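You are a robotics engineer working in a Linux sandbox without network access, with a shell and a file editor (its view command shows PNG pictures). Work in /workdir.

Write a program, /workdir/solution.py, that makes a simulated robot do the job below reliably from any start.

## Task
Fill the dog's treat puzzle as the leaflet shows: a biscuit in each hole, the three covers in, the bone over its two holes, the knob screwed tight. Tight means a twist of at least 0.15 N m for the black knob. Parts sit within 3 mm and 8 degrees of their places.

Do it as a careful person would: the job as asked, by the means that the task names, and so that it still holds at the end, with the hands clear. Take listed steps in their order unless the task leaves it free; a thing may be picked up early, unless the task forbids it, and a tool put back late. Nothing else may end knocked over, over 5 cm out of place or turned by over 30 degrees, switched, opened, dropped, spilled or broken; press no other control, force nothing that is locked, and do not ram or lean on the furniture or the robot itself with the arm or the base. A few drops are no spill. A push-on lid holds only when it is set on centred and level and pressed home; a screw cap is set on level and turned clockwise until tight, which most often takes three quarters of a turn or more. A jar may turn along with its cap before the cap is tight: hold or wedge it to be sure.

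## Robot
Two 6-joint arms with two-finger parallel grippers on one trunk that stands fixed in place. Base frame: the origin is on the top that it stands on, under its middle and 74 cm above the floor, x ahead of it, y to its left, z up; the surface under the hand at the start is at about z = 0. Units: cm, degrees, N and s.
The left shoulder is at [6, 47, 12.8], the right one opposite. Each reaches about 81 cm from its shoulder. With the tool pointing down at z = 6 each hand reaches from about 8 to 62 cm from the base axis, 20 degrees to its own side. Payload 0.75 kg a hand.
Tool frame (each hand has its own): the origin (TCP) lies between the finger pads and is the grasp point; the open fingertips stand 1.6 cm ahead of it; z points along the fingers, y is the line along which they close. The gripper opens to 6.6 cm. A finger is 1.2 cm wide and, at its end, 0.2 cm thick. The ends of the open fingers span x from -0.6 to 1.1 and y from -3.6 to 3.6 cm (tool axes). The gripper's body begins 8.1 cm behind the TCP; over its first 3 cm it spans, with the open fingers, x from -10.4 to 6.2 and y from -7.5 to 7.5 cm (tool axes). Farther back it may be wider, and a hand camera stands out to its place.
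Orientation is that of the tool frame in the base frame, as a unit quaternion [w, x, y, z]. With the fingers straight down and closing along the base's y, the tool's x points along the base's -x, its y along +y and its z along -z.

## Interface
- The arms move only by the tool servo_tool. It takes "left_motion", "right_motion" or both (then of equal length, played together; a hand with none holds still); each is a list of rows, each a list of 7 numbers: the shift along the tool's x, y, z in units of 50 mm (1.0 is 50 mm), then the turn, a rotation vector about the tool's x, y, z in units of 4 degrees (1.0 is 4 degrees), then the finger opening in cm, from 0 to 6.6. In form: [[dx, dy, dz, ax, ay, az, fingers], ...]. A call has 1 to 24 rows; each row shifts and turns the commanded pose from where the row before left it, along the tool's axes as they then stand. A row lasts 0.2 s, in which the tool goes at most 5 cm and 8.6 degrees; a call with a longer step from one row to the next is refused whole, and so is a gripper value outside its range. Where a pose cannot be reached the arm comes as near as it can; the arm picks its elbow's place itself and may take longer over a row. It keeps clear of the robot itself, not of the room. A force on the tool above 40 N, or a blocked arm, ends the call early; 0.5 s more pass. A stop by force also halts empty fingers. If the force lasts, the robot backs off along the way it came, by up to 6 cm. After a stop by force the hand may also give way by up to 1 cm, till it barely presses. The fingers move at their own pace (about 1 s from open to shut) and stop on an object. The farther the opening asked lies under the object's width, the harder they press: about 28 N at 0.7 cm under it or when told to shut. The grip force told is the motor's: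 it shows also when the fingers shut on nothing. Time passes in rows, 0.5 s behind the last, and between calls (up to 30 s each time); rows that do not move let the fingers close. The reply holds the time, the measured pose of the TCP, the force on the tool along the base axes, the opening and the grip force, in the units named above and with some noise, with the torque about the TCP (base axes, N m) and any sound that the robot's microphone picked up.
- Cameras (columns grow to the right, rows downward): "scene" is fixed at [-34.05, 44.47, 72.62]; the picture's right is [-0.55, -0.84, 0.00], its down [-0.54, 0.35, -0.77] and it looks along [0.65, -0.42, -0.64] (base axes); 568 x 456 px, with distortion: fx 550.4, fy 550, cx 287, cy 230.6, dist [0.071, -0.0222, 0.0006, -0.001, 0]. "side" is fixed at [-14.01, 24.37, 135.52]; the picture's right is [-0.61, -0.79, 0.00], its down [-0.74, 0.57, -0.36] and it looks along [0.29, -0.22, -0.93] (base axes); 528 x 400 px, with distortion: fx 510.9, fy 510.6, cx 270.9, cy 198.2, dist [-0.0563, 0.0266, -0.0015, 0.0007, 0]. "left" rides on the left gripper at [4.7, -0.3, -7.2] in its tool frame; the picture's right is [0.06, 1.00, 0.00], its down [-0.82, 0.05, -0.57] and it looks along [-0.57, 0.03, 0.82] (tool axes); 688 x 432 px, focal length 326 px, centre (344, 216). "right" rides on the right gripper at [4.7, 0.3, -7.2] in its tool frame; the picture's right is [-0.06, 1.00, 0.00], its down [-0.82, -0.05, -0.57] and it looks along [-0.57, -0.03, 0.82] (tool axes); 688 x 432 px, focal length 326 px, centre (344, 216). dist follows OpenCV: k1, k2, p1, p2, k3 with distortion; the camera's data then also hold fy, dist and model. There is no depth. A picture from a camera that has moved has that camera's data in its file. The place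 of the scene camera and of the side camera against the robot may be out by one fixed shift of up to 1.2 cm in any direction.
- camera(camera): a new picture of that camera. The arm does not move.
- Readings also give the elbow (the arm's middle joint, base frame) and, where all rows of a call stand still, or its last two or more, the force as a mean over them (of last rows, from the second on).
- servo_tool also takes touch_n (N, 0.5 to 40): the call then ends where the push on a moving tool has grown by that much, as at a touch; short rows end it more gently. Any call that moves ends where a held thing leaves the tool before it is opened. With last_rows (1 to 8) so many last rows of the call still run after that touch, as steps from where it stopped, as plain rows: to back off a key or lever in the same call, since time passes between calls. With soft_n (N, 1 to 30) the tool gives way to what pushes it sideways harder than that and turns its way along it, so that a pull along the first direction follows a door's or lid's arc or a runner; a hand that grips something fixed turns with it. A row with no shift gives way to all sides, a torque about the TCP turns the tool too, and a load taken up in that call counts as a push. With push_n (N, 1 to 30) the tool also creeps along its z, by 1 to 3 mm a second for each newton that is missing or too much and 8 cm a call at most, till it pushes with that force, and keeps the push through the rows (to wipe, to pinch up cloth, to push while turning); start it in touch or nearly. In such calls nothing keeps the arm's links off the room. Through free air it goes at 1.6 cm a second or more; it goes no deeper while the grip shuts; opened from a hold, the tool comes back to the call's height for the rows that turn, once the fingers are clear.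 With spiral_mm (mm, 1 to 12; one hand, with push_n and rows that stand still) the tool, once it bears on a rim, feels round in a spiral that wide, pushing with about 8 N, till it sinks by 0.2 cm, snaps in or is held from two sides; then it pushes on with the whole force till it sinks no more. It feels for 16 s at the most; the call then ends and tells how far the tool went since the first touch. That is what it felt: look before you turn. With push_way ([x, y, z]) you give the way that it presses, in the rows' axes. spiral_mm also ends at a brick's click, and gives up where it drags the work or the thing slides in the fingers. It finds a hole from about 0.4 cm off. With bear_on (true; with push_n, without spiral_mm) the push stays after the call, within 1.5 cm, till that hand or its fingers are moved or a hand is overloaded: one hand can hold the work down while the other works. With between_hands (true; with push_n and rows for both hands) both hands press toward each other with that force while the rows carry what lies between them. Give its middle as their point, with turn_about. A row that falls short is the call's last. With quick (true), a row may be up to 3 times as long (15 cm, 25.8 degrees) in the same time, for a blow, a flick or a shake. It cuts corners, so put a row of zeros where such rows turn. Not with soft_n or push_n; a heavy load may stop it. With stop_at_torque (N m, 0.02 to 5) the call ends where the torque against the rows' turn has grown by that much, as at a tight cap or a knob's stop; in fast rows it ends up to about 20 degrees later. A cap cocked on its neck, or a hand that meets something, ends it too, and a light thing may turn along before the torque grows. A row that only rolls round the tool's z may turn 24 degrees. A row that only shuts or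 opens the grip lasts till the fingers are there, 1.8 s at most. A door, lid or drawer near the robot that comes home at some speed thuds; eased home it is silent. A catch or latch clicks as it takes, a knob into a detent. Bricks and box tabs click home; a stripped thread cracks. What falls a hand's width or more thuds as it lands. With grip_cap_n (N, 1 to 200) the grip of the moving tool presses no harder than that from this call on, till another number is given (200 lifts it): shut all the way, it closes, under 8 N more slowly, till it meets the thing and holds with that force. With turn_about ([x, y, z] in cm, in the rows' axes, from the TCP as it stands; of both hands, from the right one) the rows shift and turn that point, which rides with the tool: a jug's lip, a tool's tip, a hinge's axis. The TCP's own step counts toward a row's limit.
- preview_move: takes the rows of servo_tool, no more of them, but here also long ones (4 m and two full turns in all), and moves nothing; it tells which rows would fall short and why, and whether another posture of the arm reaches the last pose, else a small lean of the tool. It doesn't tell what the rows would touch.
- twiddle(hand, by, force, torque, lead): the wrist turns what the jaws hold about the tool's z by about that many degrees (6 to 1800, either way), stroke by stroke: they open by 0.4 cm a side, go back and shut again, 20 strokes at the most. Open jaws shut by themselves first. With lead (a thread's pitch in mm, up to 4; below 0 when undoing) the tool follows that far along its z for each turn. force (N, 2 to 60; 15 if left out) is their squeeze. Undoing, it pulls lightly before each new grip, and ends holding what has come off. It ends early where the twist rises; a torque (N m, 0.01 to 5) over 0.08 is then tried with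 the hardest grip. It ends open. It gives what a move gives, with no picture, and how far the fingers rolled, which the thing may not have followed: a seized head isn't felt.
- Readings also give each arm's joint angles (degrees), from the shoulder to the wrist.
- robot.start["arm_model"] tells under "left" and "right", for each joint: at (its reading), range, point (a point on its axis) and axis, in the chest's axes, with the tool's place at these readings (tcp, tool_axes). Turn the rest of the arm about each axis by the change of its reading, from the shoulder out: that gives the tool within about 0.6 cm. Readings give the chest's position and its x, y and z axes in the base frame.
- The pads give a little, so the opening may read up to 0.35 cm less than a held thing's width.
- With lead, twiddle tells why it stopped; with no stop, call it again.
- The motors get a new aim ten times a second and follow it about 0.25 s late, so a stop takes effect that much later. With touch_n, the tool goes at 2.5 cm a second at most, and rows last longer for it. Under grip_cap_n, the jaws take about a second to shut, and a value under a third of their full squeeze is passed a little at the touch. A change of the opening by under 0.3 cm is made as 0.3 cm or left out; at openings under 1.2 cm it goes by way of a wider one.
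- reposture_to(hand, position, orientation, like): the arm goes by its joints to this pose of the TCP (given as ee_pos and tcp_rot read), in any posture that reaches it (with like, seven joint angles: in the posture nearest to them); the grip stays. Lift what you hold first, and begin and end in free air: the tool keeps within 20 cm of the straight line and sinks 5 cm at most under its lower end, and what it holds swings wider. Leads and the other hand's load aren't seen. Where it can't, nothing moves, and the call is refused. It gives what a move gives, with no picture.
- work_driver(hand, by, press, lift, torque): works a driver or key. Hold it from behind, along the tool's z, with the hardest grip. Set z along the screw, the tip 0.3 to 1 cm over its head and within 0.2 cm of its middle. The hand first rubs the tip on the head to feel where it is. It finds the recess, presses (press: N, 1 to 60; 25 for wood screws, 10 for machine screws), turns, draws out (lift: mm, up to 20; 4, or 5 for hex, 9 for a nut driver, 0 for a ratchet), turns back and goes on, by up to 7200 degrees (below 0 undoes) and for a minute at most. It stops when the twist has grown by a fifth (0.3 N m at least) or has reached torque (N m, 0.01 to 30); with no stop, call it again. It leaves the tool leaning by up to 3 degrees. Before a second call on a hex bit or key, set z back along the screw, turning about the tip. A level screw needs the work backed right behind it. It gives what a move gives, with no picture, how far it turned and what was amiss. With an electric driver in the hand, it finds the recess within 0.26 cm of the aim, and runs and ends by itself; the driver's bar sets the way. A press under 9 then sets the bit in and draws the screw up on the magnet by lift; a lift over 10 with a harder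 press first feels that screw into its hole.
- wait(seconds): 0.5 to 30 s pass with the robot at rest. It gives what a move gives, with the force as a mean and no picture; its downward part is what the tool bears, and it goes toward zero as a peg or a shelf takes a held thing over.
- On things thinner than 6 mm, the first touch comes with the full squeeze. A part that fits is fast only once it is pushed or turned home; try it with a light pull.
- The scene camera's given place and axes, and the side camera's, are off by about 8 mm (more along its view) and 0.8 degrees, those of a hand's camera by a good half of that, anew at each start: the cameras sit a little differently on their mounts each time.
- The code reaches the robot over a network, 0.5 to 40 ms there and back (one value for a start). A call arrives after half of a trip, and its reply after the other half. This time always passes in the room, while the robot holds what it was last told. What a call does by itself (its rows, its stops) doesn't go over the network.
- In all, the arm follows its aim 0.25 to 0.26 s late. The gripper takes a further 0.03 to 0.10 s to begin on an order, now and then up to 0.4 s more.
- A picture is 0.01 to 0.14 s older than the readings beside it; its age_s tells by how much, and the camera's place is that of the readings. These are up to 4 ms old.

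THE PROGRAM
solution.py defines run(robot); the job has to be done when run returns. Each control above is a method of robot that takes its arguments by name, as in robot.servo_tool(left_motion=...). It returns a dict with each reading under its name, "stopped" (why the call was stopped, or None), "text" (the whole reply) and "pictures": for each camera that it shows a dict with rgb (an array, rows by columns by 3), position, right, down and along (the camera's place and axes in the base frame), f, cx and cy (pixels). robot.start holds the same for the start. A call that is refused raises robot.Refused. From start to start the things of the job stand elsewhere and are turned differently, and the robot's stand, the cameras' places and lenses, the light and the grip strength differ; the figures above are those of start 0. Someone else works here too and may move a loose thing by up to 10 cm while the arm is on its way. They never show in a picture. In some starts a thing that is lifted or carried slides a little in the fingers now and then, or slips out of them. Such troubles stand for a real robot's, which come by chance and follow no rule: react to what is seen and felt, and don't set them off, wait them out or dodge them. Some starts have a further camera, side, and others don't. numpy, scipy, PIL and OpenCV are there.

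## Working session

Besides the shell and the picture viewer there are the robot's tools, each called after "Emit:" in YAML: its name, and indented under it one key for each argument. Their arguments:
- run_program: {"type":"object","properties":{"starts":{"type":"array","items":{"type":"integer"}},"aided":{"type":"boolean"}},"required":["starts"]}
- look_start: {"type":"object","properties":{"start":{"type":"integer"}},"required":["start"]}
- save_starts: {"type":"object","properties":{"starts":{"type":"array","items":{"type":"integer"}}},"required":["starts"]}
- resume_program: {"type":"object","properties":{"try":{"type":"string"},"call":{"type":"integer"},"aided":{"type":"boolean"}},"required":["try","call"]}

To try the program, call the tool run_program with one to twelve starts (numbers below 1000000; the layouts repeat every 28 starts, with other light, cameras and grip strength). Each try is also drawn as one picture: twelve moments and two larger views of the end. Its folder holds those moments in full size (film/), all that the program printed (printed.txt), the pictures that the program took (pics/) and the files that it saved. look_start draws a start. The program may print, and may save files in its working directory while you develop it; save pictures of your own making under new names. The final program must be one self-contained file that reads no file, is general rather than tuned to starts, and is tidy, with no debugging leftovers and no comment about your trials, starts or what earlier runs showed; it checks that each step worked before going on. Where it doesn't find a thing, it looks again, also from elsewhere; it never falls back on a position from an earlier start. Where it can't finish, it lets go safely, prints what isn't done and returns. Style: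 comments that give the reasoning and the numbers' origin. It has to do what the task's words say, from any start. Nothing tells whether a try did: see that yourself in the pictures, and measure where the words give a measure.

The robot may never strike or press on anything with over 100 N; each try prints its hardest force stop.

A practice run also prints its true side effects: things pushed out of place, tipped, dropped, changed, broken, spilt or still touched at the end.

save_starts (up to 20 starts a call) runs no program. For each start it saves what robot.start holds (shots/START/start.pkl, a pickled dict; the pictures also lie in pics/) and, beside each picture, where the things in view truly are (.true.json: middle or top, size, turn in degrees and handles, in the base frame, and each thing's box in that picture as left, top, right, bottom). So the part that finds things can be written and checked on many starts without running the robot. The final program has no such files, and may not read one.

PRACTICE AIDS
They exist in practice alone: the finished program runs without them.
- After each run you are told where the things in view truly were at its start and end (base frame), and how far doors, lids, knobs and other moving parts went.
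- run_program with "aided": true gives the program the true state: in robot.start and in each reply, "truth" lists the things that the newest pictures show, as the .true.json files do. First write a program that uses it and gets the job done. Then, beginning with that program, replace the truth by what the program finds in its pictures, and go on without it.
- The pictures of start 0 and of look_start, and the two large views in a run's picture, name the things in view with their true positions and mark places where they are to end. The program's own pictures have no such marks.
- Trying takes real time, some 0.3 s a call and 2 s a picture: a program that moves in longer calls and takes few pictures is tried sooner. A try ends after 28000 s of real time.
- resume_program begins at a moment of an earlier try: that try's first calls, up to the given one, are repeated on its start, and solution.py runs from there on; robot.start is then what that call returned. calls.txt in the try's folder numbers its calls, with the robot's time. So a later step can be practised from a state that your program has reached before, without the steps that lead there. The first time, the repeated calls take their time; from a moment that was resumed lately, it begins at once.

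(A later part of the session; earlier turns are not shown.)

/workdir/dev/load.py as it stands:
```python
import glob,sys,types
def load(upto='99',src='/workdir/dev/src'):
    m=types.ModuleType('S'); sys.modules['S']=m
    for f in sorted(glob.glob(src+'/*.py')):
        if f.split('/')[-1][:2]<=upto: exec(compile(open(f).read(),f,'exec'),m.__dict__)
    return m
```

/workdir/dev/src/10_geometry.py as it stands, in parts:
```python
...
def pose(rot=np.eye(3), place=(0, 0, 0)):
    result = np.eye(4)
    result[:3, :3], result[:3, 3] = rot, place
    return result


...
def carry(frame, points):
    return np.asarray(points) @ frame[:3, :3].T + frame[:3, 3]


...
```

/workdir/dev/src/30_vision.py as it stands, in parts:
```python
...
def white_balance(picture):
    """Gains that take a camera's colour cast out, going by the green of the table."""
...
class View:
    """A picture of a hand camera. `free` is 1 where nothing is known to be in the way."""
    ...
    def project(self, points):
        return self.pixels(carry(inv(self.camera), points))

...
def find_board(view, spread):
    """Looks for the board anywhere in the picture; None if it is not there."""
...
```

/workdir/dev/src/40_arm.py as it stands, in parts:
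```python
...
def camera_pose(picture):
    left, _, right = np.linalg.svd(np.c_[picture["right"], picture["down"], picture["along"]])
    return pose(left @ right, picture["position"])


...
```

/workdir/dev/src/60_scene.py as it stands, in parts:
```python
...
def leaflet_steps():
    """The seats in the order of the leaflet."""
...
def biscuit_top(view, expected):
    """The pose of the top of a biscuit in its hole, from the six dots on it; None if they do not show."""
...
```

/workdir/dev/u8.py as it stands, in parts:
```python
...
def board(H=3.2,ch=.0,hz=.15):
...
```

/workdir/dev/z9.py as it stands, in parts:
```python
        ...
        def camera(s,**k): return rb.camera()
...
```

```bash
cd /workdir; for s in 648 652; do echo == $s; ls runs/055_start$s; ls runs/055_start$s/film; ls runs/055_start$s/pics/*.png | wc -l; cat runs/055_start$s/printed.txt | cut -c1-200 | head -30; done; cd dev; timeout 500 python c14.py ../runs/055_start648 ../runs/055_start652
```

```text
== 648
calls.txt
film
film.png
pics
printed.txt
solution.py
00_0s.png
01_40s.png
02_86s.png
03_132s.png
04_188s.png
05_266s.png
06_328s.png
07_461s.png
08_644s.png
09_794s.png
10_930s.png
11_1043s.png
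145
biscuit under the round cover: there is no room to grip the biscuit this way
biscuit under the triangle cover: the biscuit is not where it was
first biscuit under the bone: the biscuit is not where it was
second biscuit under the bone: the biscuit is not where it was
round cover: the board is not where it was
Done: all parts sit in their places and the knob is tight.
== 652
calls.txt
film
film.png
pics
printed.txt
solution.py
00_0s.png
01_25s.png
02_55s.png
03_96s.png
04_121s.png
05_153s.png
06_193s.png
07_247s.png
08_306s.png
09_424s.png
10_528s.png
11_635s.png
87
Done: all parts sit in their places and the knob is tight.
648 - 1.3(n5) 2.2(n2) 1.5(n1) -
652 0.8(n2) 0.8(n1) - 0.4(n1) -
```

View /workdir/runs/055_start648/film/06_328s.png

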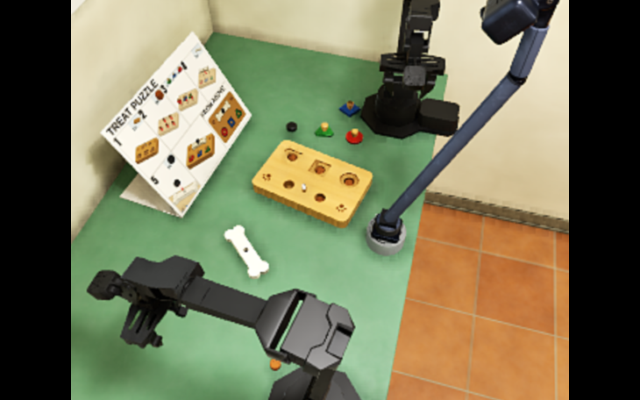

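View /workdir/runs/055_start652/film/07_247s.png

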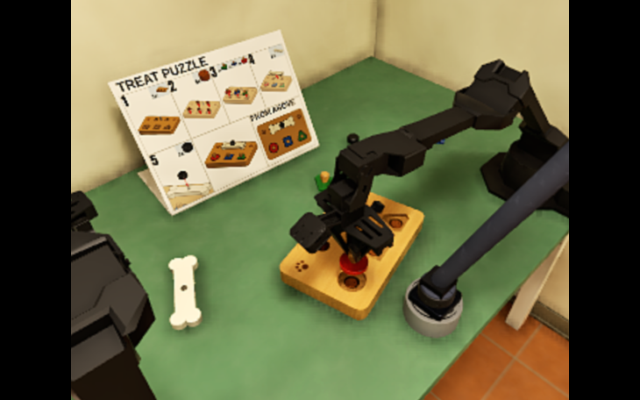

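View /workdir/runs/055_start652/film.png

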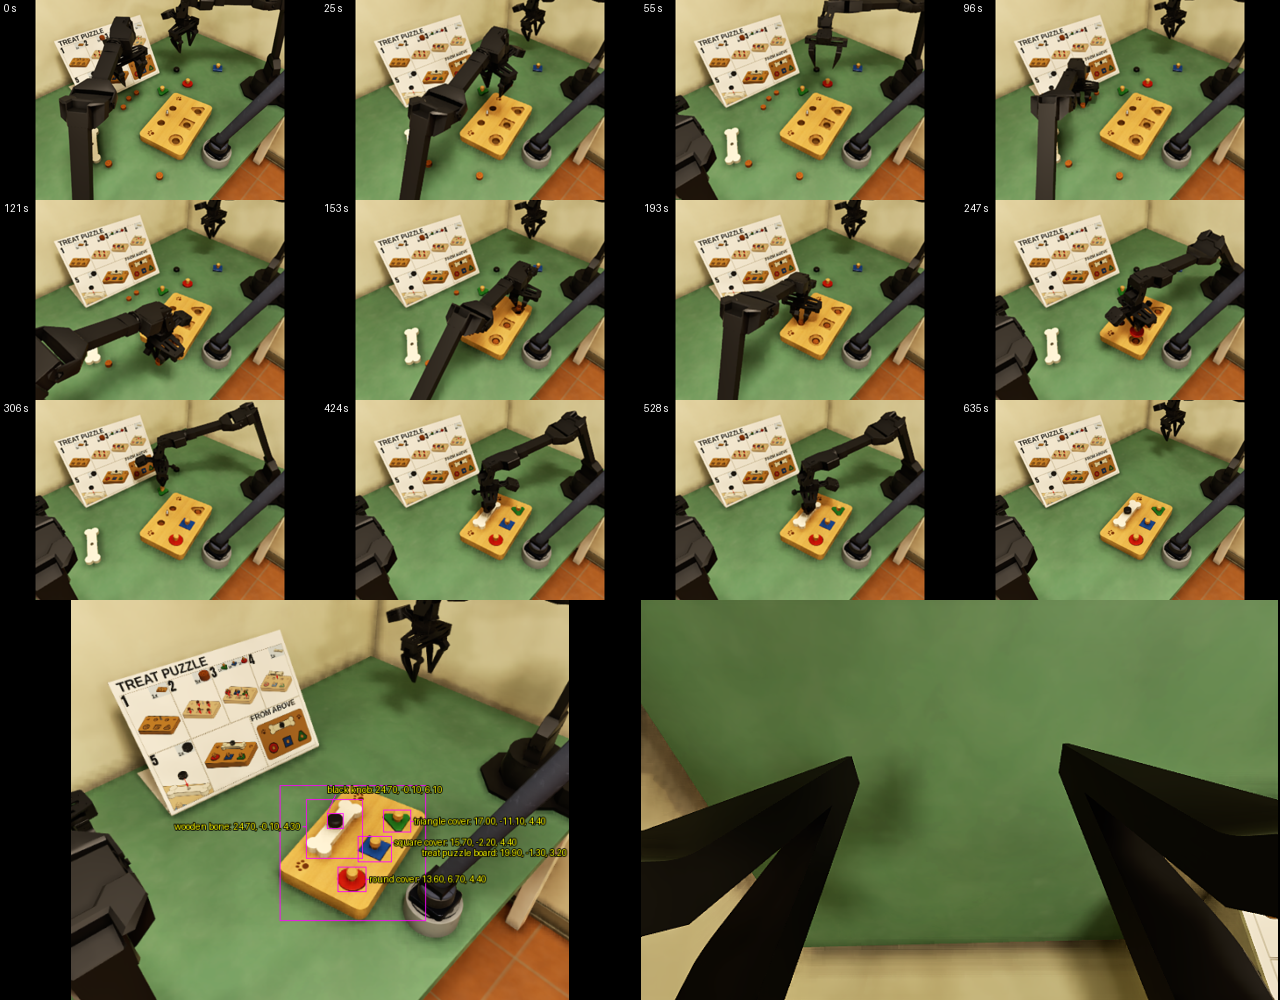

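```bash
cd /workdir/dev; cat > c15.py <<'E'
"""Crops of one hole, from every hand picture of a run in which the board can be fitted, rectified to the board."""
import sys,glob,json,numpy as np,cv2
from load import load
S=load()
d,i,out=sys.argv[1],int(sys.argv[2]),sys.argv[3]
bal={};tiles=[]
seat=S.leaflet_steps()[i]
for f in sorted(glob.glob(d+'/pics/*_left.json')+glob.glob(d+'/pics/*_right.json')):
    p=json.load(open(f)); img=cv2.imread(f[:-4]+'png'); p['rgb']=img[...,::-1]; side=f.split('_')[-1]
    bal.setdefault(side,S.white_balance(p)); k=int(f.split('/')[-1][:3])
    if k<30 or k>700 or p['position'][2]>36: continue
    v=S.View(p,S.camera_pose(p),bal[side]); v.free[:]=cv2.erode((v.maps['black']<.9).astype(np.uint8)|(np.arange(432)[:,None]<215),np.ones((5,5)))
    fit=S.find_board(v,[3,3,2,5,5,5])
    if fit is None: continue
    flat=fit.pose@seat.local; px=v.project(flat[None,:3,3])[0]
    if not(20<px[0]<668 and 20<px[1]<412): continue
    c=cv2.getRectSubPix(img,(110,110),(float(px[0]),float(px[1])-10)); c=cv2.resize(c,(275,275),interpolation=cv2.INTER_CUBIC)
    top=S.biscuit_top(v,flat); lab='%d'%k
    if top is not None:
        e,t=S.carry(S.inv(flat),np.array([v.camera[:3,3],top[:3,3]])); q=e+(t-e)*(1.5-e[2])/(t-e)[2]
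        lab+=' %.1fmm'%(10*np.linalg.norm(q[:2]))
    cv2.putText(c,lab,(4,18),0,.6,(255,255,255),2); tiles.append(c); print(lab)
tiles=tiles[:20]
while len(tiles)%5: tiles.append(np.zeros_like(tiles[0]))
cv2.imwrite(out,np.vstack([np.hstack(tiles[j:j+5]) for j in range(0,len(tiles),5)]))
E
timeout 280 python c15.py ../runs/055_start648 0 ../view/h648.png | tr '\n' ';'; echo; timeout 280 python c15.py ../runs/055_start652 2 ../view/h652.png | tr '\n' ';'
```

```text
32;37;49;79;183;185;189;198;203;209;214;218 1.2mm;234;262;321;364 1.5mm;389;
49;52;80;83;94;105;163;175;
```

View /workdir/view/h648.png

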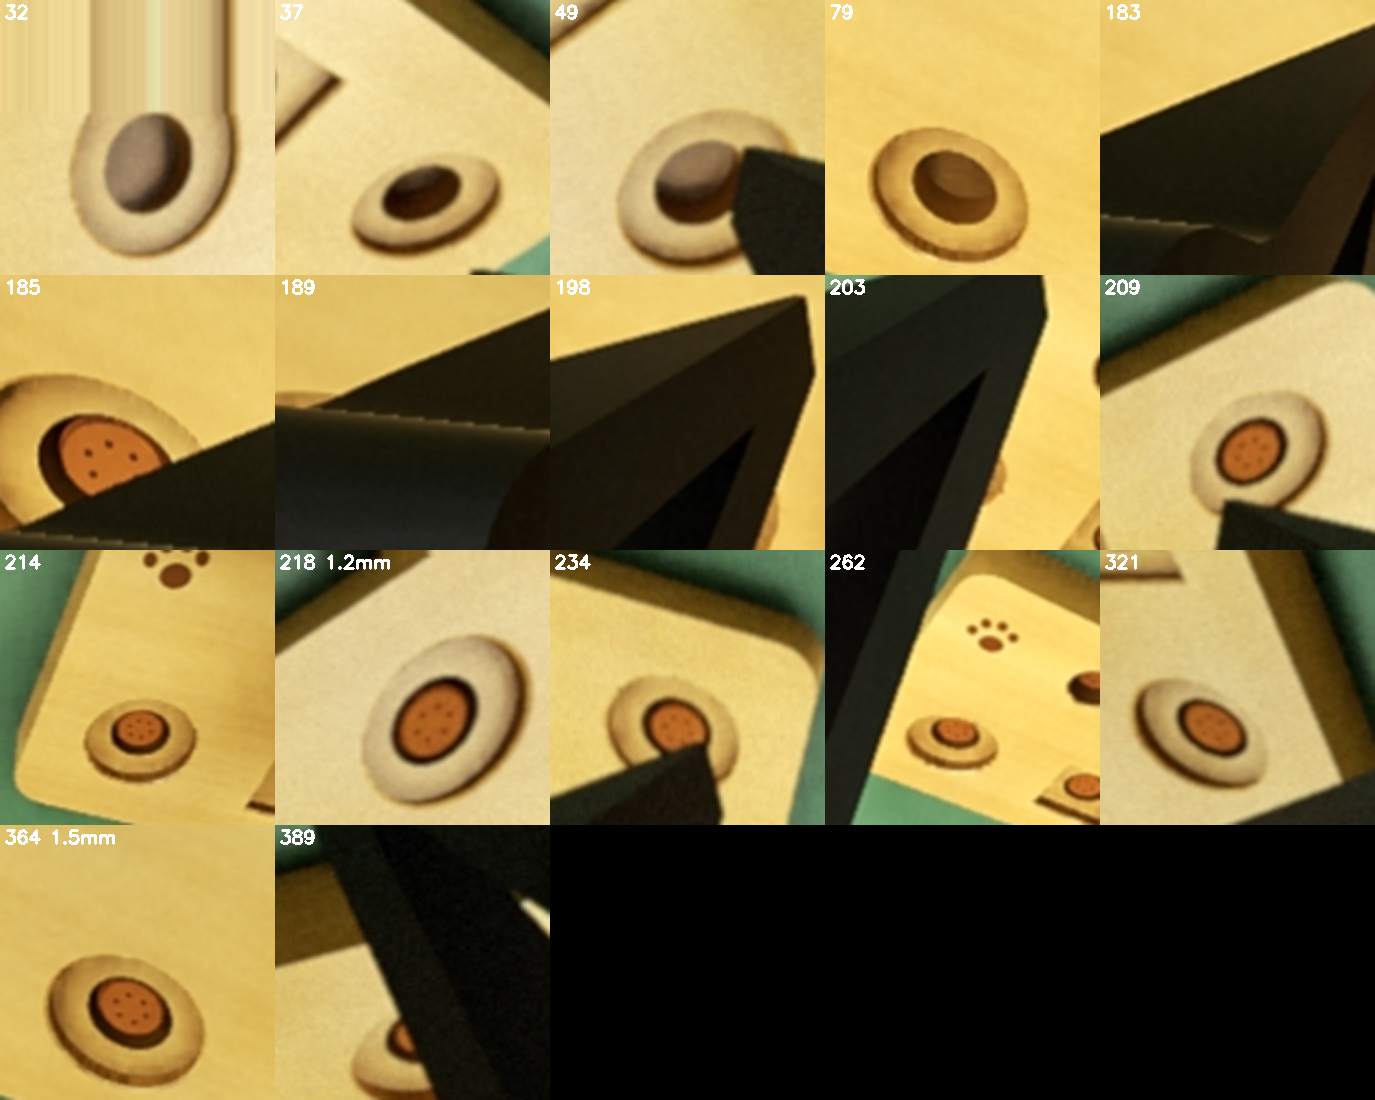

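View /workdir/view/h652.png

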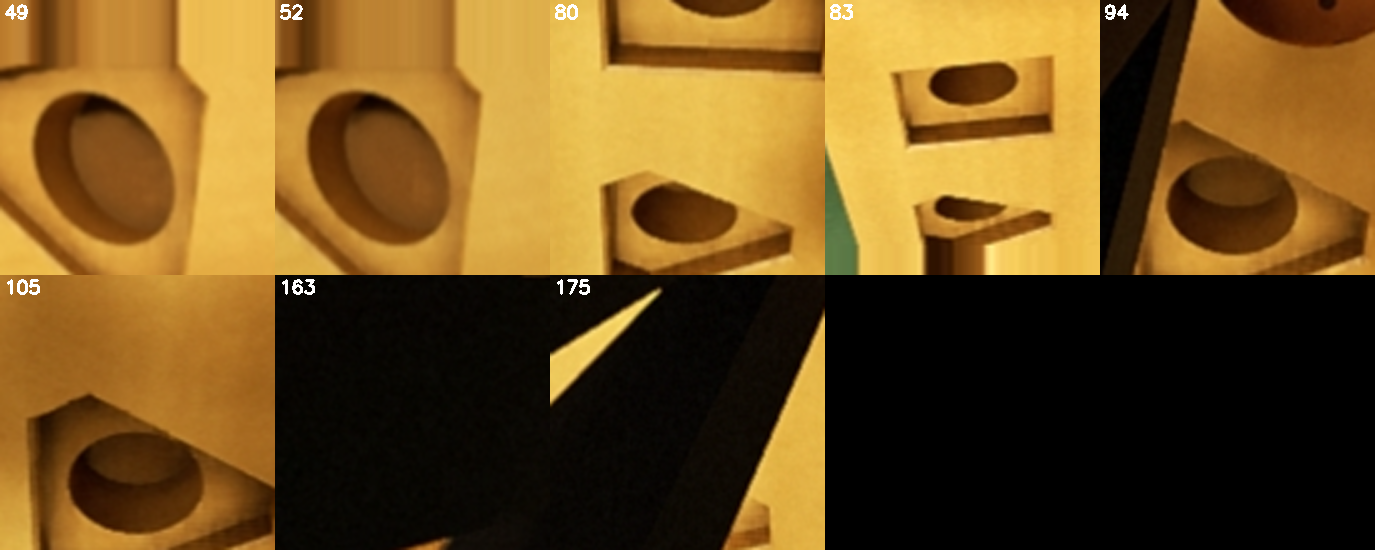

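```bash
cd /workdir; python - <<'E'
import glob,cv2,numpy as np
fs=[f for f in sorted(glob.glob('runs/055_start652/pics/*_left.png')+glob.glob('runs/055_start652/pics/*_right.png')) if 130<int(f.split('/')[-1][:3])<300]
print([f.split('/')[-1] for f in fs])
t=[]
for f in fs[:30]:
    c=cv2.resize(cv2.imread(f),(344,216),interpolation=cv2.INTER_AREA); cv2.putText(c,f.split('/')[-1][:-4],(4,16),0,.5,(255,255,255),2); t.append(c)
while len(t)%5: t.append(np.zeros_like(t[0]))
cv2.imwrite('view/r652.png',np.vstack([np.hstack(t[j:j+5]) for j in range(0,len(t),5)]))
E
```

```text
['143_left.png', '147_left.png', '149_left.png', '163_left.png', '166_left.png', '175_left.png', '179_right.png', '181_right.png', '192_right.png', '195_right.png', '204_right.png', '207_right.png', '209_right.png', '220_right.png', '225_right.png', '229_right.png', '238_right.png', '242_right.png', '244_right.png', '246_right.png', '256_right.png', '262_right.png', '272_right.png', '274_right.png', '277_right.png', '286_right.png', '291_right.png']
```

View /workdir/view/r652.png

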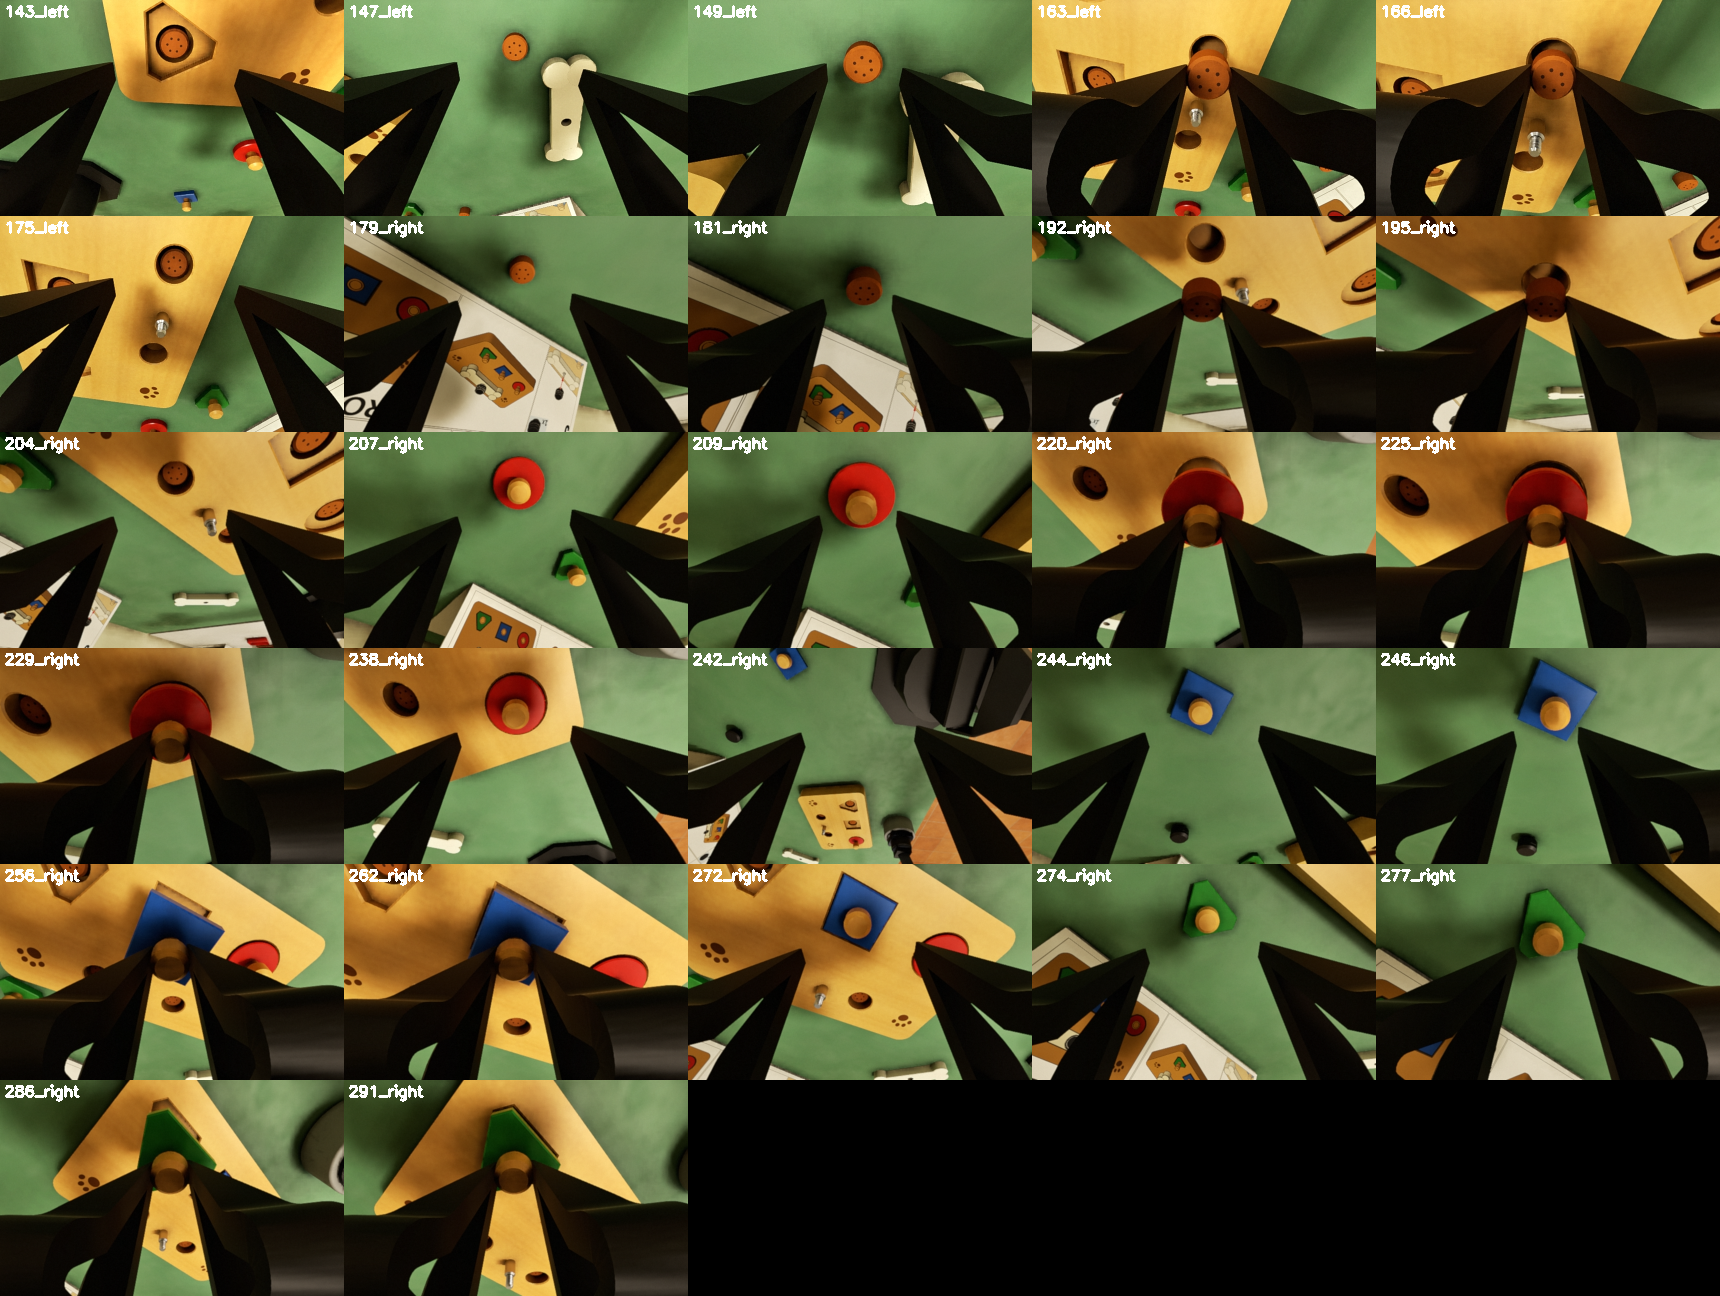

